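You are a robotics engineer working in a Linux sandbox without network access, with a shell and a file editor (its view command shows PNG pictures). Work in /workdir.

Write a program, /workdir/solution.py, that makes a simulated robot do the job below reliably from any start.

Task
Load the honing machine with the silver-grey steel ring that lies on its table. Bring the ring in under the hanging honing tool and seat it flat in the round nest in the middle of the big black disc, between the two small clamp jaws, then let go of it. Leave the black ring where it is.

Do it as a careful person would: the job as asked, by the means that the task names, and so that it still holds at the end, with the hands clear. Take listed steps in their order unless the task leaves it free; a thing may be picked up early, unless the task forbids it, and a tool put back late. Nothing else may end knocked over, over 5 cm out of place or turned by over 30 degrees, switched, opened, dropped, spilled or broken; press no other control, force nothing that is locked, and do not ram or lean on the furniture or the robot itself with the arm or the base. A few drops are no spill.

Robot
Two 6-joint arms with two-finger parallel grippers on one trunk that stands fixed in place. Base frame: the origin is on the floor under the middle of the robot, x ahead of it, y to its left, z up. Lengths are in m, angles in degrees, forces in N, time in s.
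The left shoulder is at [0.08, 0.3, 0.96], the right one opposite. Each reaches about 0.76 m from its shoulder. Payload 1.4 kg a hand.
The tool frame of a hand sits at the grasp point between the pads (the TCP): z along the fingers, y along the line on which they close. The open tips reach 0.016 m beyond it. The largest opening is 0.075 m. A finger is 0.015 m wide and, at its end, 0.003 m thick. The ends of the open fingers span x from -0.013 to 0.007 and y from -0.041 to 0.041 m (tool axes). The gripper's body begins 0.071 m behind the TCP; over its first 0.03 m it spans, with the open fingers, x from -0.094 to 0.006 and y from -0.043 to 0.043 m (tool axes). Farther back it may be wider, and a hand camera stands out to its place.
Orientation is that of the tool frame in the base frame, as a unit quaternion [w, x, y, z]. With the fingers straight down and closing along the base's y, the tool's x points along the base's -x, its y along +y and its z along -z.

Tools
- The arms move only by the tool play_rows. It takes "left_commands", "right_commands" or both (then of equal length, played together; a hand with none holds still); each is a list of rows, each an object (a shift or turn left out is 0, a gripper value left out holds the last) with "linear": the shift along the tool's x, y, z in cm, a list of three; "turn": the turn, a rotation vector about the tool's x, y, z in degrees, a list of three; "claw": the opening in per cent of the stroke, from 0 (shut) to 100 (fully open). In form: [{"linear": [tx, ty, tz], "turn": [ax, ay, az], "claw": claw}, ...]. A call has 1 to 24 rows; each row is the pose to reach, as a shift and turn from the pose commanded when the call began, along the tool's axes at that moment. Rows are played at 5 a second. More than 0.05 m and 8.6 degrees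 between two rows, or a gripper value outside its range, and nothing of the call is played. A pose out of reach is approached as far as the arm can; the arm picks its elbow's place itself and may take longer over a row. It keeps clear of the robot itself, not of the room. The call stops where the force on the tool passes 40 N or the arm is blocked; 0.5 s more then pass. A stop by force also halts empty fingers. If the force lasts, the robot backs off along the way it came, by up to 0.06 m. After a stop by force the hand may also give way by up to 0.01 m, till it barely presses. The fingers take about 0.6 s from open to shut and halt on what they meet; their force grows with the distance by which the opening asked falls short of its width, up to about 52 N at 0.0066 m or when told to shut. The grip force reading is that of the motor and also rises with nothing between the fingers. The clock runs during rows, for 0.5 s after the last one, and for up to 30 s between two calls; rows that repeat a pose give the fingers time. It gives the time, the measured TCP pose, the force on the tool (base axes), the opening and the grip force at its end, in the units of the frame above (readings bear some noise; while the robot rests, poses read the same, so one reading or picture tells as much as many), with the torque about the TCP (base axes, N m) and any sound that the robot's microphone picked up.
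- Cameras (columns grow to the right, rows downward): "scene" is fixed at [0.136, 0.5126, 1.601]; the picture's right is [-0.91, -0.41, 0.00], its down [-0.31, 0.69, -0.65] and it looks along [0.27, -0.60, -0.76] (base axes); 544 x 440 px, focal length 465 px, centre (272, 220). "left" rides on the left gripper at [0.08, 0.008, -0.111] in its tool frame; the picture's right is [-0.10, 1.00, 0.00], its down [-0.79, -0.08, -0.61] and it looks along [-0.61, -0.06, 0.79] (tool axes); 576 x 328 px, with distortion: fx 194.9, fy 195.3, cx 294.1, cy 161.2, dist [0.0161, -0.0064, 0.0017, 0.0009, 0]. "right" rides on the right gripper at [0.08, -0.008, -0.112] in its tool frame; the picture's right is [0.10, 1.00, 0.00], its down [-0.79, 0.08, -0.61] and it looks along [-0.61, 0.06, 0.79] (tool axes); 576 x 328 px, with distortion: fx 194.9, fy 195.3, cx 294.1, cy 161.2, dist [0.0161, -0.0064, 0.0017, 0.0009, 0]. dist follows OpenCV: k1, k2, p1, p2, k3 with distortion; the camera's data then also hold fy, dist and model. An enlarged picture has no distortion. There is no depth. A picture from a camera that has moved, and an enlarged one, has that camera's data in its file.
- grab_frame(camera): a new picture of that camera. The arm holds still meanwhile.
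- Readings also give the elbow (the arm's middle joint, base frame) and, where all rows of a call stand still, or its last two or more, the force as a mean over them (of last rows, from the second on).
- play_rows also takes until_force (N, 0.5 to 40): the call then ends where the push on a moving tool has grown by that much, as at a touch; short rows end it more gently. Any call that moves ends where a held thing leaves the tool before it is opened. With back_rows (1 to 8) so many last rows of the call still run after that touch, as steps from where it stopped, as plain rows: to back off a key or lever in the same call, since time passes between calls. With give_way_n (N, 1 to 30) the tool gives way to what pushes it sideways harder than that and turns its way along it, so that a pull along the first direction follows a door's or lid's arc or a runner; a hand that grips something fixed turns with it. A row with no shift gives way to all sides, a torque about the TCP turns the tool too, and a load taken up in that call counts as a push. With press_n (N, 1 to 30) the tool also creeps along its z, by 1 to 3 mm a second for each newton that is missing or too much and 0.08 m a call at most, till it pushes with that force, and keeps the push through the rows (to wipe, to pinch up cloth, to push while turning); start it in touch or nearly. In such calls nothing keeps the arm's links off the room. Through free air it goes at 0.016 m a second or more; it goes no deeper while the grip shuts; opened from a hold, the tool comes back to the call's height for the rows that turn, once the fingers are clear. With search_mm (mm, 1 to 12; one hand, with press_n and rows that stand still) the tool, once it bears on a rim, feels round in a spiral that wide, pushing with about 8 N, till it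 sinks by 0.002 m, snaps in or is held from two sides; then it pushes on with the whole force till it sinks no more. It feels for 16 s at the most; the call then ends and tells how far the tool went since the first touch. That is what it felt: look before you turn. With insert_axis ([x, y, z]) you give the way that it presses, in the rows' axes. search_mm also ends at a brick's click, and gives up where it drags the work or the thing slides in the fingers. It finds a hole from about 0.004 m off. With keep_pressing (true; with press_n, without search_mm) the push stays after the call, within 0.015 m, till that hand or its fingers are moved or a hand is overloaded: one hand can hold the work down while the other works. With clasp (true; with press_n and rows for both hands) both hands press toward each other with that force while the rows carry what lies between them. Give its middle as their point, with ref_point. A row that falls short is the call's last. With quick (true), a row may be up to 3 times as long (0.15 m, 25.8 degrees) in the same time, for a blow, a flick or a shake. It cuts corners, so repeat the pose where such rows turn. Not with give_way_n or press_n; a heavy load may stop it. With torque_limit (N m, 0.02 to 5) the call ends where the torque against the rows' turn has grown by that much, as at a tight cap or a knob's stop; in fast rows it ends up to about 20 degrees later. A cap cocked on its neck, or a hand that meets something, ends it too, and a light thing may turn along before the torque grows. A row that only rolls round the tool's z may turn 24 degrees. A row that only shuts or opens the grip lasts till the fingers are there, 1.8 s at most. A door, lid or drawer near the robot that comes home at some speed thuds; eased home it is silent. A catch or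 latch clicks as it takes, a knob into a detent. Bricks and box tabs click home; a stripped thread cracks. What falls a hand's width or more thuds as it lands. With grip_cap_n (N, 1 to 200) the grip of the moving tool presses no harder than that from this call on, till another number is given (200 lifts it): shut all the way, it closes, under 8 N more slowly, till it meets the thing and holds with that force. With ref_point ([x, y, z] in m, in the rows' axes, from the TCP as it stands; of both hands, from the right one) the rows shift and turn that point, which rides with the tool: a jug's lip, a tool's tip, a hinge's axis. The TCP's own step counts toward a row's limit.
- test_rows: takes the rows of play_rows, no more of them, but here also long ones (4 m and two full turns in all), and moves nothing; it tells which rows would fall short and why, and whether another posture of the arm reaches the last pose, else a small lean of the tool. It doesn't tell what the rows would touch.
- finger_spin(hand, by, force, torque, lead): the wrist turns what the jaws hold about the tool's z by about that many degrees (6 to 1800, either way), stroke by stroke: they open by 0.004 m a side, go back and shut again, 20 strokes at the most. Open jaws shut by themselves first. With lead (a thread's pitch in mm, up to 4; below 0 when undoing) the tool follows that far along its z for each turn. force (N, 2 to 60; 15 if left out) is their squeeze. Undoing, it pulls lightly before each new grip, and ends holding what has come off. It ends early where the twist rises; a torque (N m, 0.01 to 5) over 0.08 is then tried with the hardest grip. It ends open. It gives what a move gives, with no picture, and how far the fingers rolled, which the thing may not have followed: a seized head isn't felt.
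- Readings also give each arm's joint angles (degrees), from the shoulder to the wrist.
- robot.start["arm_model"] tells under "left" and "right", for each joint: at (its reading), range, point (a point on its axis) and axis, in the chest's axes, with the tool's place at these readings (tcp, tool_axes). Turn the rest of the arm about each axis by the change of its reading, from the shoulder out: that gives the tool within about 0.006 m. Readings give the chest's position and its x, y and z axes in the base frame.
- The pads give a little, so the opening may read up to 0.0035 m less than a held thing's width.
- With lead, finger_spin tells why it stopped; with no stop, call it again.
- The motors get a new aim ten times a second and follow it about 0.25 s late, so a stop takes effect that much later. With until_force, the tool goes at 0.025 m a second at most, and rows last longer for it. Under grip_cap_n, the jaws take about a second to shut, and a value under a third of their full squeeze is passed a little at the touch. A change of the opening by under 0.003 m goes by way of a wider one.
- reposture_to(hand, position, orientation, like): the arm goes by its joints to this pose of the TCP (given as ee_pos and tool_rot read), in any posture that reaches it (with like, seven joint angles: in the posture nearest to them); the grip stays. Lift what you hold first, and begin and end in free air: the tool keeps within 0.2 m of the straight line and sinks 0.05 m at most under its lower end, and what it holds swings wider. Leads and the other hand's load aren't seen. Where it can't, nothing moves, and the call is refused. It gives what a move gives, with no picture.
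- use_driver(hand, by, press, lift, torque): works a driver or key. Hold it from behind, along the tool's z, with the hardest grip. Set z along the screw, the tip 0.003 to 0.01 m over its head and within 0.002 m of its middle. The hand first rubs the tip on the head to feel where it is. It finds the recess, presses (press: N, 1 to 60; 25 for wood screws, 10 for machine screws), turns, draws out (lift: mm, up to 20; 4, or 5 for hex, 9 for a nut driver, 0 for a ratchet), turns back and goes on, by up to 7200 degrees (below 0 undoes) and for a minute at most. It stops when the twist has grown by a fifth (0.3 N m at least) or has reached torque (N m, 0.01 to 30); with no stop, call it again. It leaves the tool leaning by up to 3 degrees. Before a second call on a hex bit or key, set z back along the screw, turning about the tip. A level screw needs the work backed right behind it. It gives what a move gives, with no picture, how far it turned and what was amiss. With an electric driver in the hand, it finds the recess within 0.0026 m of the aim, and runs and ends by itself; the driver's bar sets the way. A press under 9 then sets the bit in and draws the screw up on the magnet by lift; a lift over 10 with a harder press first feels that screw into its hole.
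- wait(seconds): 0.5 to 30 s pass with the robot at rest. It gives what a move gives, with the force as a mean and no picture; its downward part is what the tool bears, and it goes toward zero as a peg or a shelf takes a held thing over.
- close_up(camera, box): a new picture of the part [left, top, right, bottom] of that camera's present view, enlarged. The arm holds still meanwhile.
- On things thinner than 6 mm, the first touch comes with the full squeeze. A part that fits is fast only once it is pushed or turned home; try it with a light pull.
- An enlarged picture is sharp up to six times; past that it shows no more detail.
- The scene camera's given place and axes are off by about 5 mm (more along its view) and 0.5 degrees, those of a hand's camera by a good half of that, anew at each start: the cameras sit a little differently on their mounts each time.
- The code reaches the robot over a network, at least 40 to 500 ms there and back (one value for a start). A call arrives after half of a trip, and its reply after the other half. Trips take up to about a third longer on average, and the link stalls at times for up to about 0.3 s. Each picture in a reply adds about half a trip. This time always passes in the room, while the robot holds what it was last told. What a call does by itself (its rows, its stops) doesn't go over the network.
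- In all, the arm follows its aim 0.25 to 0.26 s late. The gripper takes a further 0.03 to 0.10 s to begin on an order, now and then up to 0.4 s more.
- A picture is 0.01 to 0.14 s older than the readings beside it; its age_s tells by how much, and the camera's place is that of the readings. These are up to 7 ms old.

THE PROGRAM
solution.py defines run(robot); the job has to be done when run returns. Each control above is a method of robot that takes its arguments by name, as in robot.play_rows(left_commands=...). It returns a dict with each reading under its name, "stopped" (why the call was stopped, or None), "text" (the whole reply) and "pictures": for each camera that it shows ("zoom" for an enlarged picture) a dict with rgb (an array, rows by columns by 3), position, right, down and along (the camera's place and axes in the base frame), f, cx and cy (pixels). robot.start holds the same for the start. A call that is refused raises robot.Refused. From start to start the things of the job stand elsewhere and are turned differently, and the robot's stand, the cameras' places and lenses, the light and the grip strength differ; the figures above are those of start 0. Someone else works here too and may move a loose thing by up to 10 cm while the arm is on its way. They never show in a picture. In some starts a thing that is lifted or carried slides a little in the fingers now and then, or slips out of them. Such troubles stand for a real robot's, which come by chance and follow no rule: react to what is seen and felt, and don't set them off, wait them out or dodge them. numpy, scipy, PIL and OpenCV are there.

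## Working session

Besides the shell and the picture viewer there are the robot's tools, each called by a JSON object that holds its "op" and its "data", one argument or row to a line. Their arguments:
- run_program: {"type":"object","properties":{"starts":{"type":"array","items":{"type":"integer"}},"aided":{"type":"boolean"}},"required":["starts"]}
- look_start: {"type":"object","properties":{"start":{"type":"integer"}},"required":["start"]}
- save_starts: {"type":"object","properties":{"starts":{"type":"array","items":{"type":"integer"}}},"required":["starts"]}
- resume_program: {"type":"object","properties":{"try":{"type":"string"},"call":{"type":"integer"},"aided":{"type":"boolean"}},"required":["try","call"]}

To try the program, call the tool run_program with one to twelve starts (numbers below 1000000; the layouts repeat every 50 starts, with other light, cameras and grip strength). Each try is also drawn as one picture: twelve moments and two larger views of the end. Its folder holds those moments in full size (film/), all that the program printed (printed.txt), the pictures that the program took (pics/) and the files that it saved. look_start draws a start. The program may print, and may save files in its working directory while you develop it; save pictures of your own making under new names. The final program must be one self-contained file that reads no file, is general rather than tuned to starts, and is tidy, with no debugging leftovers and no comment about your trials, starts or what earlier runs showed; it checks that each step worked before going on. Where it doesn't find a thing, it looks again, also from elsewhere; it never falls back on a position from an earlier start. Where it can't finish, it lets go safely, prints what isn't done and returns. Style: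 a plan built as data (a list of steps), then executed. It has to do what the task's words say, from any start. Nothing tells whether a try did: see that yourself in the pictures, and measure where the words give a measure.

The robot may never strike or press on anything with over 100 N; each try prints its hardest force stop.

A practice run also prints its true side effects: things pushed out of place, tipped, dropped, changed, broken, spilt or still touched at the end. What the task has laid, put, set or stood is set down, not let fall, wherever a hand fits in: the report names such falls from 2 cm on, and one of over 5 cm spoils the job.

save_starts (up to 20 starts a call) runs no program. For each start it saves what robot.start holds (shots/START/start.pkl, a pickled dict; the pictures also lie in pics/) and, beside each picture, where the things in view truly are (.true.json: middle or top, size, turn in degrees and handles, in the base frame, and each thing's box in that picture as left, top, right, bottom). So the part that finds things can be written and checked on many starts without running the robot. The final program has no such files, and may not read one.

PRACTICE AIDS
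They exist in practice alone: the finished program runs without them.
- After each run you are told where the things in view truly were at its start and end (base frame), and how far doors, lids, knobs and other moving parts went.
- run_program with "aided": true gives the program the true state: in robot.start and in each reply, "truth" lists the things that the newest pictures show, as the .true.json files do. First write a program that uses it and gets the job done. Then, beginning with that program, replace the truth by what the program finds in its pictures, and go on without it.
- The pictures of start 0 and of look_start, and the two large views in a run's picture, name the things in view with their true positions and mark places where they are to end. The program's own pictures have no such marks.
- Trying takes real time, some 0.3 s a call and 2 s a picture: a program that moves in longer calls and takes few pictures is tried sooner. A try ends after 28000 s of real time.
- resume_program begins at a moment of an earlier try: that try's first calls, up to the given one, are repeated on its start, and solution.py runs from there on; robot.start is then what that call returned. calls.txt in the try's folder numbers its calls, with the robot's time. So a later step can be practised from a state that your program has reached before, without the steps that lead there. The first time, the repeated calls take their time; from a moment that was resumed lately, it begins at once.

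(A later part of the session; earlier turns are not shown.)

```bash
cd /workdir; cut -c1-200 runs/009_start5/printed.txt | head -75;  cut -c1-200 runs/009_start16/printed.txt | head -50
```

```text
== find the nest t 0.0 call 0
      fit NEST sup 0.60 moved [ 0.6  1.1 -0.4] turned [-0.  0.  0.] in-machine 
== choose the arm t 0.0 call 1
      fit FINGERS sup 0.85 moved [ 2.8 -3.2 -2.7] turned [ 0. -0.  0.] in-machine [-276.4  275.2   -6.5]
== look over the table t 0.0 call 2
    #3 t3.1 miss [-1.1  0.2  0.3] [ 0.1  0.3 -0.1] hand [-280.3  278.5   90.4] [-0.5 -0.2 -0.3] lag [-0.2  0.1 -0.6  0.3 -0.2 -0.1] elb 74.7 w 75.1 L0.0 TRUE ring [-208.  -82.  -30.] tilt 0
    #4 t6.6 miss [-0.8 -0.4 -5.1] [-0.3  0.4  0.2] hand [-280.9   30.1   94.9] [-5.9 37.5 -0. ] lag [ 0.2  0.4 -0.6 -0.2  0.4  0. ] elb 95.1 w 75.1 L0.0 TRUE ring [-208.  -82.  -30.] tilt 0
      fit NEST_ON_DISC sup 0.65 moved [ 5.4  0.5 -2.5] turned [-7.3  0.8  0. ] in-machine [5.4 0.5 2.5]
      fit NEST_ON_DISC sup 0.66 moved [ 5.4  0.5 12.5] turned [-7.3  0.8  0. ] in-machine [5.4 0.5 2.5]
      fit NEST_ON_DISC sup 0.65 moved [ 5.5  0.5 27.5] turned [-7.3  0.8  0. ] in-machine [5.5 0.5 2.5]
      fit RING sup 0.69 moved [ 3.8  1.3 -1.1] turned [ 0.3 -1.3  0.2] in-machine [-206.2  107.4  -30.8]
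      fit RING sup 0.68 moved [ 4.  -0.8 -0.2] turned [ 1.1  0.7 -0.1] in-machine [-208.   -90.8  -30.3]
      fit RING sup 0.32 moved [1.  1.1 0.3] turned [-2.2  2.3 -0.3] in-machine [-239.   193.1  -29.5]
      fit RING sup 0.37 moved [1.8 0.4 2.1] turned [-2.6 -2.1  0.3] in-machine [ 33.8  74.2 -15.8]
      fit RING sup 0.50 moved [ 2.7  2.7 -0.5] turned [ 2.5 -3.4  0.4] in-machine [ 42.7 -83.2 -18.2]
      brightness 18 white 128 at [-206.2  107.4  -30.8]
      brightness 70 white 128 at [-208.   -90.8  -30.3]
      brightness 74 white 128 at [ 42.7 -83.2 -18.2]
      fit RING sup 0.61 moved [ 4.  -2.3 -1.3] turned [-0.6 -2.   0.2] in-machine [-204.   -92.9  -31.8]
== line up with the ring t 6.6 call 6
    #7 t11.5 miss [-0.8  1.7 -1.2] [0.1 0.4 0.4] hand [-230.   -76.3   50.9] [-31.6  61.4   1.3] lag [-0.1  0.5  0.8 -1.1 -0.5 -0.4] elb 112.0 w 75.1 L0.0 TRUE ring [-208.  -82.  -30.] tilt 0
      fit RING sup 0.66 moved [-11.2   2.8  -4.2] turned [-0.3  1.7 -0.2] in-machine [-215.1  -89.6  -35.8]
    #9 t13.3 miss [-0.1 -1.4 -2.2] [-0.  -0.1 -0.4] hand [-218.3  -86.6   24.6] [-32.4  61.8   1.1] lag [ 0.2  0.5 -0.  -0.5 -0.1  0.4] elb 112.3 w 75.1 L0.0 TRUE ring [-208.  -82.  -30.] tilt 0
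      fit RING sup 0.60 moved [-0.7  2.3 -0.8] turned [-0.1  0.3 -0. ] in-machine [-204.7  -90.6  -32.4]
    grip [-32.  61.  -0.] [ 1.7 -1.1 11.5]
== grip the ring t 13.3 call 10
    #11 t15.6 miss [-1.5 -0.9 -3. ] [-0.   0.3  0. ] hand [-214.   -87.5  -10.9] [-32.   61.4   1.2] lag [ 0.1  0.6  0.2 -0.3  0.2  0.2] elb 113.7 w 75.1 L0.0 TRUE ring [-208.  -82.  -30.] tilt 0
    #12 t17.1 miss [-0.8  1.1 -1.7] [ 0.3  0.5 -0. ] hand [-212.2  -86.7   -9.4] [-32.   61.3   1.6] lag [-0.1 -0.2 -0.5  0.1 -0.  -0. ] elb 113.1 w 75.1 L0.0 TRUE ring [-208.  -82.  -30.] tilt 0
    #13 t18.5 miss [-0.1 -1.1 -0.2] [-0.2  0.2 -0.1] hand [-213.2  -89.    -8.2] [-32.1  61.5   1. ] lag [ 0.1 -0.7  0.3 -0.9 -0.2  0.2] elb 113.1 w 75.1 L0.0 TRUE ring [-208.  -82.  -30.] tilt 0
== lift the ring t 20.1 call 14
    #15 t22.1 miss [ 0.9 -1.6  2.5] [-0.1 -0.4 -0.2] hand [-212.7  -90.6   -5.6] [-32.2  62.1   0.9] lag [ 0.  -0.6  0.4 -0.3 -0.2  0.1] elb 113.2 w 59.4 L0.9 TRUE ring [-211.  -86.  -30.] tilt 0
    #16 t24.4 miss [ 4.1 -0.1  9.5] [-0.2 -1.4 -0.3] hand [-210.2  -94.7   59.2] [-32.6  63.4   0.5] lag [-0.1 -0.3 -0.   1.2  0.  -0.3] elb 108.2 w 59.4 L1.0 TRUE ring [-207.  -84.   35.] tilt 2
    #17 t25.8 miss [ 1.3 -1.6  5. ] [-0.1 -0.4 -0.3] hand [-213.1  -93.3   54.7] [-32.5  62.4   0.8] lag [ 0.   1.   1.2  1.   0.4 -0.1] elb 108.3 w 59.4 L1.0 TRUE ring [-208.  -82.   32.] tilt 1
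== check the hold t 25.8 call 17
      fit RING sup 0.66 moved [-0.9  0.9  0.7] turned [ 0.4  0.2 -0. ] in-machine [-205.6  -97.3   31.4]
    held tip [ 3.4 -0.3 10.9] [-0.  61.4 -0.3] merit 8.5 seat [ 0.   0.  -4.9]
== bring the ring before the nest t 25.8 call 18
    #19 t30.0 miss [ 0.8 -1.1  6.2] [-0.1 -0.8 -0.2] hand [-82.8   4.6  55.3] [-5.2 62.  -0.6] lag [-0.3  1.6 -0.2  1.3  0.6  0.4] elb 87.4 w 59.4 L1.0 TRUE ring [-84.  15.  15.] tilt 3
    #20 t31.4 miss [2.4 0.9 3.1] [-0.2 -0.4  0.2] hand [-80.4   6.1  52.5] [-4.8 61.7 -0.6] lag [-0.2  1.4  0.   1.2  0.7  0.2] elb 86.6 w 59.4 L1.0 TRUE ring [-81.  16.  12.] tilt 4
      fit RING sup 0.65 moved [-2.3  0.8  0.1] turned [-0.   0.1 -0. ] in-machine [-74.6   6.3  29.3]
      fit NEST sup 0.29 moved [-10.2   3.7   9.2] turned [ 0.6  2.9 -0.4] in-machine [-10.7   2.5   9.1]
bring the ring before the nest: the nest is not seen from close by
== bring the ring before the nest t 31.4 call 21
    #22 t33.4 miss [0.2 0.4 0.5] [0.3 0.1 0.1] hand [-80.2   6.2  49.8] [-4.7 61.5  0.1] lag [ 0.1  1.4  0.2  0.5  0.3 -0.2] elb 86.2 w 59.4 L1.0 TRUE ring [-81.  18.   9.] tilt 4
      fit RING sup 0.60 moved [-0.   0.1  0.2] turned [ 0. -0.  0.] in-machine [-74.4   6.7  26.7]
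      fit NEST sup 0.30 moved [-6.4 -7.9 16.1] turned [ 0.2  1.1 -0.2] in-machine [-7.1 -9.9 14.6]
bring the ring before the nest: the nest is not seen from close by
== bring the ring before the nest t 33.4 call 23
    #24 t35.3 miss [ 3.2 -0.9  3.5] [-0.4 -0.8  0. ] hand [-78.1   3.3  52.4] [-5.  62.1 -0.9] lag [-0.   1.2  1.  -0.   0.1  0. ] elb 86.2 w 59.4 L1.0 TRUE ring [-79.  14.  12.] tilt 3
      fit RING sup 0.64 moved [-0.   0.1 -0.1] turned [-0.  -0.1  0. ] in-machine [-72.2   3.5  29.3]
      fit NEST sup 0.57 moved [11.4 -6.  20.8] turned [ 0.  -0.8  0.1] in-machine [10.4 -8.7 20.3]
    SEEN ring [-82.4  12.2  10.1] tilt [0.1 0.8] tip [ 5.8 -1.  10.6] [ 0.  61.3 -0.2] TRUE ring [-79.  14.  12.] tilt 3
    held tip [ 5.8 -1.  10.6] [ 0.  61.3 -0.2] merit 8.5 seat [ 0.   0.  -4.9]
== centre the ring over the nest t 35.3 call 25
    #26 t39.3 miss [-1.2 -0.3  9.8] [-0.1 -0.5 -0.2] hand [-7.1 -1.6 58.8] [-5.1 61.6 -0.5] lag [-0.1  2.1  0.  -0.1 -0.2 -0.3] elb 45.6 w 59.5 L1.0 TRUE ring [ 1.  2. 35.] tilt 3
      fit RING sup 0.60 moved [ 1.4 -0.7  0. ] turned [-0.1  0.1 -0. ] in-machine [ 0.  -1.9 35.7]
      fit NEST sup 0.75 moved [ 1.2 -3.   0.5] turned [ 0.8 -3.   0.4] in-machine [ 1.2 -3.   0.2]
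    SEEN ring [ 0.7  1.6 35.5] tilt [2.9 1.2] tip [ 4.3 -0.5 10.7] [-0.  61.4 -0.1] TRUE ring [ 1.  2. 35.] tilt 3
    #28 t41.7 miss [ 2.1 -1.4 -2.7] [-0.2 -0.1 -0.1] hand [-5.8 -1.7 35.3] [-5.  61.4 -0.4] lag [ 0.1 -0.3  1.2 -0.5  0.5 -0.5] elb 54.0 w 59.5 L1.0 TRUE ring [ 4. -1. 10.] tilt 0
      fit RING sup 0.60 moved [ 0.2  0.2 -0.2] turned [ 0.  -0.1  0. ] in-machine [ 1.5 -1.8 11.9]
      fit NEST sup 0.67 moved [-2.4 -0.3  1.4] turned [-0.1 -0.2  0. ] in-machine [-2.4 -0.5  1.4]
    SEEN ring [ 3.9 -1.3 10.5] tilt [0.1 0. ] tip [ 4.1 -0.7 10.8] [ 0.  61.3 -0.2] TRUE ring [ 4. -1. 10.] tilt 0
    #30 t43.4 miss [ 2.  -0.1  4. ] [ 0.1 -0.8 -0.2] hand [-5.4 -1.4 42.1] [-5.2 62.  -0.4] lag [ 0.3 -0.6  1.4  0.1  0.7 -0.2] elb 55.9 w 59.5 L1.0 TRUE ring [ 2. -1. 19.] tilt 1
      fit RING sup 0.61 moved [ 0.1 -0.4  0.4] turned [-0.  -0.2  0. ] in-machine [ 2.3 -1.9 19.2]
      fit NEST sup 0.70 moved [-0.  -1.   0.4] turned [-0. -0.  0.] in-machine [-0.  -1.1  0.3]
    SEEN ring [ 2.3 -0.9 19. ] tilt [-0.9  0.3] tip [ 4.  -0.3 10.5] [ 0.  61.1 -0.2] TRUE ring [ 2. -1. 19.] tilt 1
    #32 t45.1 miss [1.4 0.1 6.7] [-0.  -0.8  0.2] hand [-5.9 -0.9 44.5] [-4.7 61.9 -0.5] lag [0.2 1.  0.4 0.7 0.4 0.1] elb 55.1 w 59.5 L1.0 TRUE ring [ 2. -1. 23.] tilt 1
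      fit RING sup 0.61 moved [-0.4 -0.1 -0.3] turned [-0.1  0.2 -0. ] in-machine [ 1.3 -1.5 21.3]
      fit NEST sup 0.72 moved [-0.3 -0.6 -1.4] turned [ 0.   0.1 -0. ] in-machine [-0.3 -0.4 -1.4]
    SEEN ring [ 1.6 -1.  22.7] tilt [-0.6  0.5] tip [ 4.4 -0.2 10.8] [ 0.  61.3 -0.1] TRUE ring [ 2. -1. 23.] tilt 1
    #34 t46.8 miss [ 1.8 -0.3  7.7] [-0.  -0.9 -0.1] hand [-5.3 -1.5 45.8] [-5.1 62.1 -0.4] lag [ 0.1  1.3  1.1 -0.2 -0.1 -0.3] elb 55.2 w 59.5 L1.0 TRUE ring [ 2. -2. 23.] tilt 1
      fit RING sup 0.61 moved [ 0.1 -0.1  0.1] turned [ 0.   0.2 -0. ] in-machine [ 2.  -2.3 22.7]
      fit NEST sup 0.72 moved [ 0.2 -0.1 -0.3] turned [ 0.  0. -0.] in-machine [ 0.2 -0.  -0.3]
    SEEN ring [ 1.9 -2.2 23. ] tilt [-0.6  0.4] tip [ 4.2 -0.1 10.7] [-0.  61.5 -0.1] TRUE ring [ 2. -2. 23.] tilt 1
    #36 t48.5 miss [ 2.8 -1.1  5.3] [-0.2 -1.  -0.2] hand [-5.  -2.2 43.1] [-5.2 62.3 -0.6] lag [ 0.2  1.4  1.3  0.1  0.3 -0.2] elb 55.9 w 59.5 L1.0 TRUE ring [ 2. -3. 20.] tilt 1
== find the nest t 0.0 call 0
      fit NEST sup 0.62 moved [-1.   4.5  7.1] turned [-0.2 -0.4  0. ] in-machine 
== choose the arm t 0.0 call 1
      fit FINGERS sup 0.74 moved [-3.4 -0.4  3.2] turned [ 0. -0.  0.] in-machine [-341.1  278.4   -5.3]
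== look over the table t 0.0 call 2
    #3 t3.2 miss [-1.5 -0.3  0.6] [-0.   0.3  0.1] hand [-338.4  278.1   94.3] [-0.5 -0.7 -0.2] lag [-0.1  0.6 -0.6  0.2 -0.2 -0. ] elb 72.8 w 74.9 L0.0 TRUE ring [-205.  -68.  -30.] tilt 0
    #4 t6.7 miss [ 2.4 -0.4  1.2] [-0.2 -0.7 -0.1] hand [-277.4   28.   103.4] [-6.2 38.  -0.3] lag [ 0.2  0.7 -0.6  0.1  0.5  0.3] elb 80.2 w 74.9 L0.0 TRUE ring [-205.  -68.  -30.] tilt 0
      fit NEST_ON_DISC sup 0.62 moved [ -0.3 -10.1  -9.5] turned [1.5 0.6 0. ] in-machine [ -0.4 -10.1  -4.6]
      fit NEST_ON_DISC sup 0.62 moved [ -0.3 -10.2   5.4] turned [1.4 0.6 0. ] in-machine [ -0.3 -10.2  -4.6]
      fit NEST_ON_DISC sup 0.62 moved [ -0.3 -10.2  20.4] turned [1.4 0.6 0. ] in-machine [ -0.3 -10.1  -4.6]
      fit RING sup 0.70 moved [10.   1.9 -4.6] turned [-1.3 -0.5 -0. ] in-machine [-162.   153.8  -34.6]
      fit RING sup 0.64 moved [ 3.6 -0.7  0.5] turned [0.1 0.5 0. ] in-machine [-210.4  -58.7  -29.4]
      fit RING sup 0.25 moved [ 1.4 -0.5 -0.1] turned [-2.8 -0.6 -0. ] in-machine [-224.6  209.5  -30.1]
      fit RING sup 0.50 moved [2.  0.5 1.3] turned [ 1.9 -0.  -0. ] in-machine [102.   74.5 -16.7]
      fit RING sup 0.45 moved [-4.6 -6.1 -6.7] turned [0.3 3.9 0.1] in-machine [ 115.4 -106.3  -24.5]
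      fit RING sup 0.36 moved [0.6 2.  2.5] turned [0.3 2.  0. ] in-machine [ 24.5  78.  -15.6]
      brightness 24 white 160 at [-162.   153.8  -34.6]
      brightness 82 white 160 at [-210.4  -58.7  -29.4]
      brightness 77 white 160 at [102.   74.5 -16.7]
      fit RING sup 0.60 moved [ 2.7 -1.2 -1.1] turned [-0.4 -2.2 -0. ] in-machine [-207.7  -59.9  -30.5]
== line up with the ring t 6.7 call 6
    #7 t11.9 miss [-1.7  0.3 -2.7] [0.3 0.3 0.3] hand [-240.   -43.6   49.1] [-26.6  66.4   0.8] lag [ 0.1  0.7  0.2 -0.6 -0.7 -0.3] elb 107.0 w 74.9 L0.0 TRUE ring [-205.  -68.  -30.] tilt 0
      fit RING sup 0.62 moved [ 1.4 -0.1  5.6] turned [-0.2 -0.6 -0. ] in-machine [-206.3  -59.9  -24.8]
    #9 t13.6 miss [-0.9 -1.7  0.4] [-0.1  0.1 -0.2] hand [-226.5  -52.6   27.8] [-27.1  66.6   0.4] lag [-0.3  1.  -0.9 -0.7 -0.4 -0.3] elb 104.9 w 74.9 L0.0 TRUE ring [-205.  -68.  -30.] tilt 0
      fit RING sup 0.53 moved [1.5 2.6 0.3] turned [-0.  -0.1 -0. ] in-machine [-206.2  -57.3  -30.2]
    grip [-26.9  65.    0. ] [-0.   0.  11.5]
== grip the ring t 13.6 call 10
    #11 t16.0 miss [-0.7 -1.1 -3.8] [-0.   0.1 -0. ] hand [-220.5  -54.8  -11.3] [-26.9  66.6   0.5] lag [-0.4  0.6  0.  -0.1 -0.5 -0.4] elb 106.1 w 74.9 L0.0 TRUE ring [-205.  -68.  -30.] tilt 0
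    #12 t17.4 miss [-2.   0.7 -3.6] [0.  0.8 0.1] hand [-220.5  -52.5  -11.2] [-26.9  65.9   0.7] lag [-0.4 -0.7 -0.7  0.  -0.4 -0.4] elb 105.8 w 74.9 L0.0 TRUE ring [-205.  -68.  -30.] tilt 0
    #13 t18.9 miss [ 2.1 -0.1  3.3] [ 0.1 -0.5 -0.1] hand [-217.6  -55.5   -4.3] [-27.   67.2   0.5] lag [-0.2 -0.7 -0.4 -0.5 -0.2 -0.2] elb 105.4 w 74.9 L0.0 TRUE ring [-205.  -68.  -30.] tilt 0
    #14 t20.4 miss [0.  0.3 0.2] [-0.2  0.   0. ] hand [-219.   -54.1   -7.4] [-26.9  66.6   0.3] lag [-0.2 -0.4  0.7 -0.2  0.1  0.1] elb 105.7 w 74.9 L0.0 TRUE ring [-205.  -68.  -30.] tilt 0
== lift the ring t 22.0 call 15
    #16 t24.1 miss [0.5 1.9 1.7] [-0.1 -0.3  0.3] hand [-218.8  -52.8   -7.2] [-26.6  66.6   0.3] lag [-0.1 -0.   0.1  0.7  0.2  0.2] elb 105.9 w 59.2 L0.9 TRUE ring [-204.  -66.  -30.] tilt 0
    #17 t26.3 miss [ 4.3 -0.1  9.1] [-0.1 -1.5 -0. ] hand [-215.3  -55.2   56.6] [-26.6  68.1  -0.1] lag [ 0.2 -0.4  0.   1.3  0.4  0.3] elb 100.7 w 59.2 L1.0 TRUE ring [-200.  -69.   34.] tilt 1
    #18 t27.8 miss [ 1.3 -0.3  3.6] [-0.1 -0.2  0. ] hand [-217.9  -53.7   51.1] [-26.5  66.8   0.1] lag [0.2 0.7 1.2 0.7 0.4 0.2] elb 100.8 w 59.2 L1.0 TRUE ring [-202.  -67.   29.] tilt 0
== check the hold t 27.8 call 18
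      fit RING sup 0.61 moved [-1.7  0.4 -0. ] turned [0.5 0.5 0. ] in-machine [-206.8  -59.3   29.6]
    held tip [ 0.4  0.2 10.1] [ 0.  65.3 -0.3] merit -3.7 seat [  0.    0.  -23.1]
== bring the ring before the nest t 27.8 call 19
    #20 t32.1 miss [ 1.7  0.8 10.9] [ 0.2 -1.1  0.1] hand [-77.8  34.5  58.7] [-23.   66.4  -0.1] lag [-0.2  1.4  0.3  0.8 -0.3 -0.2] elb 73.1 w 59.2 L1.0 TRUE ring [-63.  20.  40.] tilt 1
    #21 t33.6 miss [ 1.  -1.1  4.5] [-0.  -0.5 -0.2] hand [-79.3  32.9  52.3] [-23.3  65.8  -0.3] lag [-0.   1.6  1.1  0.7 -0.1  0.3] elb 73.1 w 59.2 L1.0 TRUE ring [-64.  19.  33.] tilt 2
      fit RING sup 0.61 moved [ 0.1 -0.3  0.3] turned [-0.1 -0.1 -0. ] in-machine [-68.2  27.7  30.9]
      fit NEST sup 0.61 moved [-2.6  7.7 -0.6] turned [ 0.5 -1.6 -0. ] in-machine [-2.6  7.7 -0.7]
    SEEN ring [-64.7  20.2  33.2] tilt [1.1 0.8] tip [0.2 0.4 9.9] [ 0.  65.2 -0.3] TRUE ring [-64.  19.  33.] tilt 2
    held tip [0.2 0.4 9.9] [ 0.  65.2 -0.3] merit -0.6 seat [  0.3   2.  -18.1]
== centre the ring over the nest t 33.6 call 22
    #23 t37.3 miss [4.5 0.8 6.7] [ 0.  -2.3 -0.1] hand [-6.   3.1 54.5] [-18.2  65.6  -0.4] lag [ 0.3  0.3  2.7 -0.4  0.4  0.4] elb 19.1 w 59.2 L1.0 TRUE ring [ 6. -1. 33.] tilt 0
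      fit RING sup 0.62 moved [-0.2  0.2  0.1] turned [-0.5 -0.2 -0. ] in-machine [ 5.2 -0.9 33. ]
      fit NEST sup 0.65 moved [-1.2 -0.2 -0.3] turned [0.  0.2 0. ] in-machine [-1.2 -0.2 -0.3]
    SEEN ring [ 6.3 -0.7 33.3] tilt [-0.6  0.8] tip [0.5 0.1 9.8] [ 0.  64.9  0.1] TRUE ring [ 6. -1. 33.] tilt 0
```

```bash
cd /workdir; python3 - <<'E'
import pickle
L=pickle.load(open('runs/009_start5/log.pkl','rb'))
for l in L:
    print(l['call'],l['tag'],[ {k:v for k,v in t.items() if k not in('name','box')} for t in l['truth'] if 'mandrel' in t['name']])
E
grep -v "      fit" runs/009_start5/printed.txt | cut -c1-190 | sed -n 36,100p; cat runs/009_start5/calls.txt | sed -n 24,30p | cut -c1-300
```

```text
1 find the nest []
2 choose the arm []
5 look over the table [{'centre': [0.68, 0.02, 1.196], 'moves': 'turns', 'axis': [0.0, 0.0, 1.0], 'pivot': [0.68, 0.02, 1.2], 'now': 0.0, 'shut_open': [0.0, 360.0]}]
6 look over the table [{'centre': [0.68, 0.02, 1.196], 'moves': 'turns', 'axis': [0.0, 0.0, 1.0], 'pivot': [0.68, 0.02, 1.2], 'now': 0.0, 'shut_open': [0.0, 360.0]}]
8 line up with the ring [{'centre': [0.68, 0.02, 1.196], 'moves': 'turns', 'axis': [0.0, 0.0, 1.0], 'pivot': [0.68, 0.02, 1.2], 'now': 0.0, 'shut_open': [0.0, 360.0]}]
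10 line up with the ring [{'centre': [0.68, 0.02, 1.196], 'moves': 'turns', 'axis': [0.0, 0.0, 1.0], 'pivot': [0.68, 0.02, 1.2], 'now': 0.0, 'shut_open': [0.0, 360.0]}]
18 check the hold [{'centre': [0.68, 0.02, 1.196], 'moves': 'turns', 'axis': [0.0, 0.0, 1.0], 'pivot': [0.68, 0.02, 1.2], 'now': 0.0, 'shut_open': [0.0, 360.0]}]
21 bring the ring before  [{'centre': [0.68, 0.02, 1.196], 'moves': 'turns', 'axis': [0.0, 0.0, 1.0], 'pivot': [0.68, 0.02, 1.2], 'now': 0.0, 'shut_open': [0.0, 360.0]}]
23 bring the ring before  [{'centre': [0.68, 0.02, 1.196], 'moves': 'turns', 'axis': [0.0, 0.0, 1.0], 'pivot': [0.68, 0.02, 1.2], 'now': 0.0, 'shut_open': [0.0, 360.0]}]
25 bring the ring before  [{'centre': [0.68, 0.02, 1.196], 'moves': 'turns', 'axis': [0.0, 0.0, 1.0], 'pivot': [0.68, 0.02, 1.2], 'now': 0.0, 'shut_open': [0.0, 360.0]}]
27 centre the ring over t [{'centre': [0.68, 0.02, 1.196], 'moves': 'turns', 'axis': [0.0, 0.0, 1.0], 'pivot': [0.68, 0.02, 1.2], 'now': 2.6, 'shut_open': [0.0, 360.0]}]
29 centre the ring over t [{'centre': [0.68, 0.02, 1.196], 'moves': 'turns', 'axis': [0.0, 0.0, 1.0], 'pivot': [0.68, 0.02, 1.2], 'now': 3.1, 'shut_open': [0.0, 360.0]}]
31 centre the ring over t [{'centre': [0.68, 0.02, 1.196], 'moves': 'turns', 'axis': [0.0, 0.0, 1.0], 'pivot': [0.68, 0.02, 1.2], 'now': 3.1, 'shut_open': [0.0, 360.0]}]
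33 centre the ring over t [{'centre': [0.68, 0.02, 1.196], 'moves': 'turns', 'axis': [0.0, 0.0, 1.0], 'pivot': [0.68, 0.02, 1.2], 'now': 3.1, 'shut_open': [0.0, 360.0]}]
35 centre the ring over t [{'centre': [0.68, 0.02, 1.196], 'moves': 'turns', 'axis': [0.0, 0.0, 1.0], 'pivot': [0.68, 0.02, 1.2], 'now': 3.1, 'shut_open': [0.0, 360.0]}]
37 centre the ring over t [{'centre': [0.68, 0.02, 1.196], 'moves': 'turns', 'axis': [0.0, 0.0, 1.0], 'pivot': [0.68, 0.02, 1.2], 'now': 3.1, 'shut_open': [0.0, 360.0]}]
39 centre the ring over t [{'centre': [0.68, 0.02, 1.196], 'moves': 'turns', 'axis': [0.0, 0.0, 1.0], 'pivot': [0.68, 0.02, 1.2], 'now': 3.1, 'shut_open': [0.0, 360.0]}]
42 lower the ring into th [{'centre': [0.68, 0.02, 1.196], 'moves': 'turns', 'axis': [0.0, 0.0, 1.0], 'pivot': [0.68, 0.02, 1.2], 'now': 3.1, 'shut_open': [0.0, 360.0]}]
45 centre the ring over t [{'centre': [0.68, 0.02, 1.196], 'moves': 'turns', 'axis': [0.0, 0.0, 1.0], 'pivot': [0.68, 0.02, 1.2], 'now': 3.1, 'shut_open': [0.0, 360.0]}]
47 centre the ring over t [{'centre': [0.68, 0.02, 1.196], 'moves': 'turns', 'axis': [0.0, 0.0, 1.0], 'pivot': [0.68, 0.02, 1.2], 'now': 3.1, 'shut_open': [0.0, 360.0]}]
49 centre the ring over t [{'centre': [0.68, 0.02, 1.196], 'moves': 'turns', 'axis': [0.0, 0.0, 1.0], 'pivot': [0.68, 0.02, 1.2], 'now': 3.1, 'shut_open': [0.0, 360.0]}]
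51 centre the ring over t [{'centre': [0.68, 0.02, 1.196], 'moves': 'turns', 'axis': [0.0, 0.0, 1.0], 'pivot': [0.68, 0.02, 1.2], 'now': 3.1, 'shut_open': [0.0, 360.0]}]
53 centre the ring over t [{'centre': [0.68, 0.02, 1.196], 'moves': 'turns', 'axis': [0.0, 0.0, 1.0], 'pivot': [0.68, 0.02, 1.2], 'now': 3.1, 'shut_open': [0.0, 360.0]}]
55 centre the ring over t [{'centre': [0.68, 0.02, 1.196], 'moves': 'turns', 'axis': [0.0, 0.0, 1.0], 'pivot': [0.68, 0.02, 1.2], 'now': 3.1, 'shut_open': [0.0, 360.0]}]
57 centre the ring over t [{'centre': [0.68, 0.02, 1.196], 'moves': 'turns', 'axis': [0.0, 0.0, 1.0], 'pivot': [0.68, 0.02, 1.2], 'now': 3.1, 'shut_open': [0.0, 360.0]}]
60 lower the ring into th [{'centre': [0.68, 0.02, 1.196], 'moves': 'turns', 'axis': [0.0, 0.0, 1.0], 'pivot': [0.68, 0.02, 1.2], 'now': 3.1, 'shut_open': [0.0, 360.0]}]
63 centre the ring over t [{'centre': [0.68, 0.02, 1.196], 'moves': 'turns', 'axis': [0.0, 0.0, 1.0], 'pivot': [0.68, 0.02, 1.2], 'now': 3.1, 'shut_open': [0.0, 360.0]}]
65 centre the ring over t [{'centre': [0.68, 0.02, 1.196], 'moves': 'turns', 'axis': [0.0, 0.0, 1.0], 'pivot': [0.68, 0.02, 1.2], 'now': 3.1, 'shut_open': [0.0, 360.0]}]
67 centre the ring over t [{'centre': [0.68, 0.02, 1.196], 'moves': 'turns', 'axis': [0.0, 0.0, 1.0], 'pivot': [0.68, 0.02, 1.2], 'now': 3.1, 'shut_open': [0.0, 360.0]}]
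69 centre the ring over t [{'centre': [0.68, 0.02, 1.196], 'moves': 'turns', 'axis': [0.0, 0.0, 1.0], 'pivot': [0.68, 0.02, 1.2], 'now': 3.1, 'shut_open': [0.0, 360.0]}]
71 centre the ring over t [{'centre': [0.68, 0.02, 1.196], 'moves': 'turns', 'axis': [0.0, 0.0, 1.0], 'pivot': [0.68, 0.02, 1.2], 'now': 3.1, 'shut_open': [0.0, 360.0]}]
73 centre the ring over t [{'centre': [0.68, 0.02, 1.196], 'moves': 'turns', 'axis': [0.0, 0.0, 1.0], 'pivot': [0.68, 0.02, 1.2], 'now': 3.1, 'shut_open': [0.0, 360.0]}]
76 lower the ring into th [{'centre': [0.68, 0.02, 1.196], 'moves': 'turns', 'axis': [0.0, 0.0, 1.0], 'pivot': [0.68, 0.02, 1.2], 'now': 3.1, 'shut_open': [0.0, 360.0]}]
81 check the seat [{'centre': [0.68, 0.02, 1.196], 'moves': 'turns', 'axis': [0.0, 0.0, 1.0], 'pivot': [0.68, 0.02, 1.2], 'now': 3.1, 'shut_open': [0.0, 360.0]}]
    SEEN ring [ 0.7  1.6 35.5] tilt [2.9 1.2] tip [ 4.3 -0.5 10.7] [-0.  61.4 -0.1] TRUE ring [ 1.  2. 35.] tilt 3
    #28 t41.7 miss [ 2.1 -1.4 -2.7] [-0.2 -0.1 -0.1] hand [-5.8 -1.7 35.3] [-5.  61.4 -0.4] lag [ 0.1 -0.3  1.2 -0.5  0.5 -0.5] elb 54.0 w 59.5 L1.0 TRUE ring [ 4. -1. 10.] tilt 0
    SEEN ring [ 3.9 -1.3 10.5] tilt [0.1 0. ] tip [ 4.1 -0.7 10.8] [ 0.  61.3 -0.2] TRUE ring [ 4. -1. 10.] tilt 0
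    #30 t43.4 miss [ 2.  -0.1  4. ] [ 0.1 -0.8 -0.2] hand [-5.4 -1.4 42.1] [-5.2 62.  -0.4] lag [ 0.3 -0.6  1.4  0.1  0.7 -0.2] elb 55.9 w 59.5 L1.0 TRUE ring [ 2. -1. 19.] tilt 1
    SEEN ring [ 2.3 -0.9 19. ] tilt [-0.9  0.3] tip [ 4.  -0.3 10.5] [ 0.  61.1 -0.2] TRUE ring [ 2. -1. 19.] tilt 1
    #32 t45.1 miss [1.4 0.1 6.7] [-0.  -0.8  0.2] hand [-5.9 -0.9 44.5] [-4.7 61.9 -0.5] lag [0.2 1.  0.4 0.7 0.4 0.1] elb 55.1 w 59.5 L1.0 TRUE ring [ 2. -1. 23.] tilt 1
    SEEN ring [ 1.6 -1.  22.7] tilt [-0.6  0.5] tip [ 4.4 -0.2 10.8] [ 0.  61.3 -0.1] TRUE ring [ 2. -1. 23.] tilt 1
    #34 t46.8 miss [ 1.8 -0.3  7.7] [-0.  -0.9 -0.1] hand [-5.3 -1.5 45.8] [-5.1 62.1 -0.4] lag [ 0.1  1.3  1.1 -0.2 -0.1 -0.3] elb 55.2 w 59.5 L1.0 TRUE ring [ 2. -2. 23.] tilt 1
    SEEN ring [ 1.9 -2.2 23. ] tilt [-0.6  0.4] tip [ 4.2 -0.1 10.7] [-0.  61.5 -0.1] TRUE ring [ 2. -2. 23.] tilt 1
    #36 t48.5 miss [ 2.8 -1.1  5.3] [-0.2 -1.  -0.2] hand [-5.  -2.2 43.1] [-5.2 62.3 -0.6] lag [ 0.2  1.4  1.3  0.1  0.3 -0.2] elb 55.9 w 59.5 L1.0 TRUE ring [ 2. -3. 20.] tilt 1
    SEEN ring [ 2.6 -3.4 20.1] tilt [-1.1  0.5] tip [ 4.3 -0.7 10.7] [ 0.  61.3 -0.2] TRUE ring [ 2. -3. 20.] tilt 1
    #38 t50.3 miss [0.2 0.8 0.4] [ 0.1 -0.3  0. ] hand [-6.6  0.6 38.6] [-4.9 61.5 -0.2] lag [-0.   1.7  0.2  1.3  0.3  0.2] elb 56.2 w 59.5 L1.0 TRUE ring [ 0. -2. 15.] tilt 0
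    SEEN ring [-0.6 -1.5 15.3] tilt [-0.  -0.1] tip [ 4.7 -0.7 10.6] [-0.  61.5 -0.3] TRUE ring [ 0. -2. 15.] tilt 0
== lower the ring into the nest t 50.3 call 39
    #40 t52.8 miss [ 3.   0.2 11.6] [-0.1 -1.4  0.1] hand [-3.8 -2.5 32.4] [-5.  62.8 -0.8] lag [-0.   2.1  1.3  0.5  0.1  0.2] elb 57.4 w 59.5 L1.0 TRUE ring [ 4. -4. 10.] tilt 1
    #41 t54.8 miss [ 0.9 -1.6 -3. ] [-0.2 -0.4 -0.1] hand [-3.6 -4.  29.2] [-5.  63.  -1.2] lag [ 0.1  1.4  0.7  1.5  0.3 -0.2] elb 58.0 w 59.5 L0.0 TRUE ring [ 5. -5. 10.] tilt 2
    SEEN ring [ 5.7 -4.9  9.8] tilt [-1.2  1.2] tip [ 4.3 -0.4 10.6] [-0.  61.9 -0.3] TRUE ring [ 5. -5. 10.] tilt 2
    #43 t57.1 miss [2.1 1.2 2.3] [-0.  -0.6 -0. ] hand [-4.8  0.2 40.3] [-5.  62.4 -0.5] lag [-0.  -0.8  0.9  1.1  0.5 -0.1] elb 58.0 w 59.5 L1.0 TRUE ring [ 1. -1. 11.] tilt 1
lower the ring into the nest: the ring has not gone into the nest
== centre the ring over the nest t 57.1 call 43
    #44 t58.5 miss [ 1.4 -1.   8.4] [-0.2 -0.8  0.2] hand [-6.2 -2.2 57.1] [-4.8 62.6 -0.8] lag [ 0.1 -0.4  0.2  1.   0.3  0. ] elb 56.4 w 59.5 L1.0 TRUE ring [-1.  0. 29.] tilt 1
    SEEN ring [-0.4 -0.1 28.8] tilt [-1.   0.4] tip [ 4.3 -0.5 11. ] [-0.  61.4 -0.1] TRUE ring [-1.  0. 29.] tilt 1
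    #46 t60.5 miss [ 1.5 -0.4 16.6] [-0.1 -1.5 -0.1] hand [-5.5 -2.9 54.8] [-5.1 62.7 -0.7] lag [ 0.1  1.8 -0.2  1.1 -0.3 -0. ] elb 55.0 w 59.5 L1.0 TRUE ring [ 2. -2. 33.] tilt 2
    SEEN ring [ 2.4 -2.5 33.4] tilt [-1.4  0.8] tip [ 4.6 -0.3 10.6] [-0.  61.3 -0.1] TRUE ring [ 2. -2. 33.] tilt 2
    #48 t62.6 miss [-0.3 -0.7 -2. ] [-0.1 -0.  -0.1] hand [-7.4  0.  36.1] [-5.  61.3 -0.2] lag [0.2 1.8 0.1 1.2 0.4 0.2] elb 55.7 w 59.5 L1.0 TRUE ring [ 0. -2. 13.] tilt 0
    SEEN ring [-0.4 -1.8 13.4] tilt [ 0.4 -0.1] tip [ 4.7 -0.5 10.6] [-0.  61.7 -0.3] TRUE ring [ 0. -2. 13.] tilt 0
    #50 t64.4 miss [ 1.4  1.1 -1.5] [ 0.  -0.1  0.4] hand [-5.1  0.7 36.6] [-4.5 61.9 -0.2] lag [-0.1 -0.1  1.1 -0.   0.1 -0.3] elb 56.2 w 59.5 L1.0 TRUE ring [ 1. -2. 12.] tilt 0
    SEEN ring [ 1.2 -1.9 11.7] tilt [-0.3  0.2] tip [ 4.2 -0.5 10.9] [-0.  61.4 -0.1] TRUE ring [ 1. -2. 12.] tilt 0
    #52 t66.1 miss [-2.3 -0.2 -2.3] [-0.   0.4 -0.3] hand [-9.4  1.2 36.2] [-5.1 61.  -0. ] lag [-0.2 -0.4  0.2  0.6 -0.1 -0.3] elb 57.2 w 59.5 L1.0 TRUE ring [-3.  1. 12.] tilt 1
    SEEN ring [-4.8  1.3 11.7] tilt [ 1.3 -0.4] tip [ 6.1 -1.1 10.9] [-0.  62.3 -0.3] TRUE ring [-3.  1. 12.] tilt 1
    #54 t67.8 miss [ 4.7  0.2 15. ] [-0.1 -1.8  0. ] hand [-0.9 -4.1 52.7] [-5.1 63.9 -1. ] lag [-0.1  1.   0.8 -0.3  0.4 -0.4] elb 55.5 w 59.5 L1.0 TRUE ring [ 7. -2. 31.] tilt 3
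    SEEN ring [ 7.3 -2.5 31.4] tilt [-2.4  0.9] tip [ 4.6 -0.4 11. ] [ 0.  61.5 -0.3] TRUE ring [ 7. -2. 31.] tilt 3
    #56 t69.9 miss [ 1.5 -0.8  9.2] [-0.2 -1.1  0.2] hand [-5.6 -2.2 47.4] [-4.8 62.4 -0.8] lag [0.1 1.5 0.9 0.9 0.  0. ] elb 55.7 w 59.5 L1.0 TRUE ring [ 3. -1. 25.] tilt 1
    SEEN ring [ 3.  -0.8 25. ] tilt [-1.   0.7] tip [ 4.5 -0.5 11. ] [ 0.  61.5 -0.2] TRUE ring [ 3. -1. 25.] tilt 1
== lower the ring into the nest t 69.9 call 57
    #58 t73.1 miss [ 4.7 -0.8 11.7] [-0.4 -2.2 -0.1] hand [-2.8 -4.  32.7] [-5.2 63.4 -1.3] lag [ 0.3  2.1  1.   1.5  0.6 -0.2] elb 57.6 w 59.5 L1.0 TRUE ring [ 5. -6. 10.] tilt 2
    #59 t75.1 miss [-0.1  0.  -2.7] [ 0.2 -0.2  0.5] hand [-2.9 -3.6 30. ] [-4.7 63.7 -1.2] lag [ 0.1  1.6  0.3  2.2 -0.  -0.2] elb 58.0 w 59.5 L0.0 TRUE ring [ 6. -6. 10.] tilt 3
    SEEN ring [ 6.1 -6.5  9.9] tilt [-2.2  1.7] tip [ 4.5 -0.2 11.3] [-0.  61.6  0.1] TRUE ring [ 6. -6. 10.] tilt 3
    #61 t77.4 miss [ 4.4 -0.3 10.8] [-0.3 -1.5 -0.3] hand [-3.  -3.  49.2] [-5.3 62.9 -0.7] lag [-0.1 -0.6  0.6  0.9  0.1 -0.4] elb 55.8 w 59.5 L1.0 TRUE ring [ 2. -5. 21.] tilt 1
lower the ring into the nest: the ring has not gone into the nest
== centre the ring over the nest t 77.4 call 61
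    #62 t78.8 miss [1.  0.7 2.6] [ 0.1 -0.2 -0.1] hand [-5.7  0.3 52.3] [-5.  61.9  0.1] lag [-0.1 -0.7  0.3  1.   0.5 -0.2] elb 55.4 w 59.5 L1.0 TRUE ring [-1. -1. 24.] tilt 0
    SEEN ring [-1.2 -1.  23.7] tilt [-0.3 -0.3] tip [ 4.1 -0.5 10.7] [-0.  61.2  0. ] TRUE ring [-1. -1. 24.] tilt 0
    #64 t80.6 miss [ 1.8  0.1 11.4] [-0.2 -1.6  0.1] hand [-5.3 -1.9 49.4] [-4.9 62.6 -0.7] lag [-0.1  1.6  0.3  0.7 -0.1  0.1] elb 55.5 w 59.5 L1.0 TRUE ring [ 2. -2. 28.] tilt 1
    SEEN ring [ 2.5 -2.1 27.6] tilt [-0.9  0.6] tip [ 4.2 -0.4 11.3] [-0.  61.8 -0.1] TRUE ring [ 2. -2. 28.] tilt 1
    #66 t82.6 miss [ 2.3 -1.6  5.9] [-0.1 -1.2 -0.3] hand [-5.8 -2.9 44.2] [-5.3 62.9 -0.6] lag [ 0.1  2.   0.4  0.7  0.2 -0.3] elb 57.0 w 59.5 L1.0 TRUE ring [ 3. -2. 21.] tilt 1
    SEEN ring [ 2.6 -2.  21.1] tilt [-1.3  0.5] tip [ 4.7 -0.7 11. ] [-0.  61.5 -0.3] TRUE ring [ 3. -2. 21.] tilt 1
    #68 t84.4 miss [ 2.6 -1.5  3.8] [-0.2 -1.  -0.1] hand [-5.  -2.9 41.9] [-5.  62.4 -0.8] lag [ 0.1  1.8 -0.5  1.4  0.3  0.2] elb 56.1 w 59.5 L1.0 TRUE ring [ 3. -2. 19.] tilt 1
    SEEN ring [ 2.7 -2.2 18.9] tilt [-1.1  0.6] tip [ 4.4 -0.5 10.7] [ 0.  61.3 -0.3] TRUE ring [ 3. -2. 19.] tilt 1
    #70 t86.1 miss [ 1.2 -0.6  3.3] [-0.2 -0.3  0.2] hand [-6.1 -1.3 41.3] [-4.7 61.5 -0.6] lag [ 0.   1.8 -0.2  1.3 -0.1  0. ] elb 55.3 w 59.5 L1.0 TRUE ring [ 1. -2. 18.] tilt 0
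    SEEN ring [ 1.2 -2.3 18.2] tilt [-0.   0.5] tip [ 4.  -0.4 10.8] [ 0.  61.5 -0.1] TRUE ring [ 1. -2. 18.] tilt 0
    #72 t88.0 miss [ 0.9  1.6 -4.4] [-0.2 -0.2  0.2] hand [-6.1  1.9 33.9] [-4.7 61.6 -0.3] lag [ 0.   0.5  0.1  1.2  0.4 -0.4] elb 57.0 w 59.5 L1.0 TRUE ring [ 0. -1.  9.] tilt 0
    SEEN ring [-0.5 -1.3  9. ] tilt [ 0.7 -0. ] tip [ 5.  -0.5 11. ] [-0.  62.3 -0.2] TRUE ring [ 0. -1.  9.] tilt 0
== lower the ring into the nest t 88.0 call 73
    #74 t90.1 miss [ 0.4 -1.3  3.7] [ 0.1 -0.  -0. ] hand [-6.8 -1.7 24.8] [-4.9 62.4 -0.1] lag [ 0.1  0.8  1.2 -0.6  0.3 -0.3] elb 59.2 w 59.5 L1.0 TRUE ring [ 2. -1.  2.] tilt 1
    #75 t92.2 miss [-1.5 -0.6 -4.6] [ 0.2  0.5 -0.2] hand [-8.5 -1.1 20.3] [-5.1 61.9  0.2] lag [0.1 0.6 0.1 0.1 0.3 0.1] elb 59.5 w 59.5 L0.0 TRUE ring [ 1. -1.  1.] tilt 1
    SEEN ring [ 0.8 -0.6  0.7] tilt [-0.1 -0.3] tip [ 4.1 -0.3 10.8] [-0.  62.2 -0.2] TRUE ring [ 1. -1.  1.] tilt 1
== let go t 92.2 call 76
    #78 t96.5 miss [-0.1 -0.4 -5.5] [-0.2  0.6  0.1] hand [-36.    2.9  48.9] [-4.8 61.5  0. ] lag [ 0.2 -1.1  0.6 -0.8  0.4  0.1] elb 69.9 w 68.5 L0.0 TRUE ring [ 1. -1.  0.] tilt 0
== check the seat t 98.1 call 79
    #80 t100.1 miss [1. 1. 3.] [ 0.2 -0.7 -0.1] hand [-98.2   8.6  83. ] [-5.  50.7 -0.1] lag [ 0.3 -0.6 -1.1  1.4 -0.2  0.6] elb 71.9 w 74.9 L0.0 TRUE ring [ 1. -1.  0.] tilt 0
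== withdraw t 100.1 call 81
    #82 t103.5 miss [-4.  -2.  -3.5] [-0.2  1.1  0.3] hand [-253.6   22.2  116.7] [-4.5 39.   0.4] lag [ 0.1 -0.7  0.   0.4  0.1  0. ] elb 89.8 w 74.9 L0.0 TRUE ring [ 1. -1.  0.] tilt 0
24 35.3 s play_rows
25 35.4 s close_up
26 39.3 s play_rows
27 39.4 s close_up
28 41.7 s play_rows
29 41.8 s close_up
30 43.4 s play_rows
```

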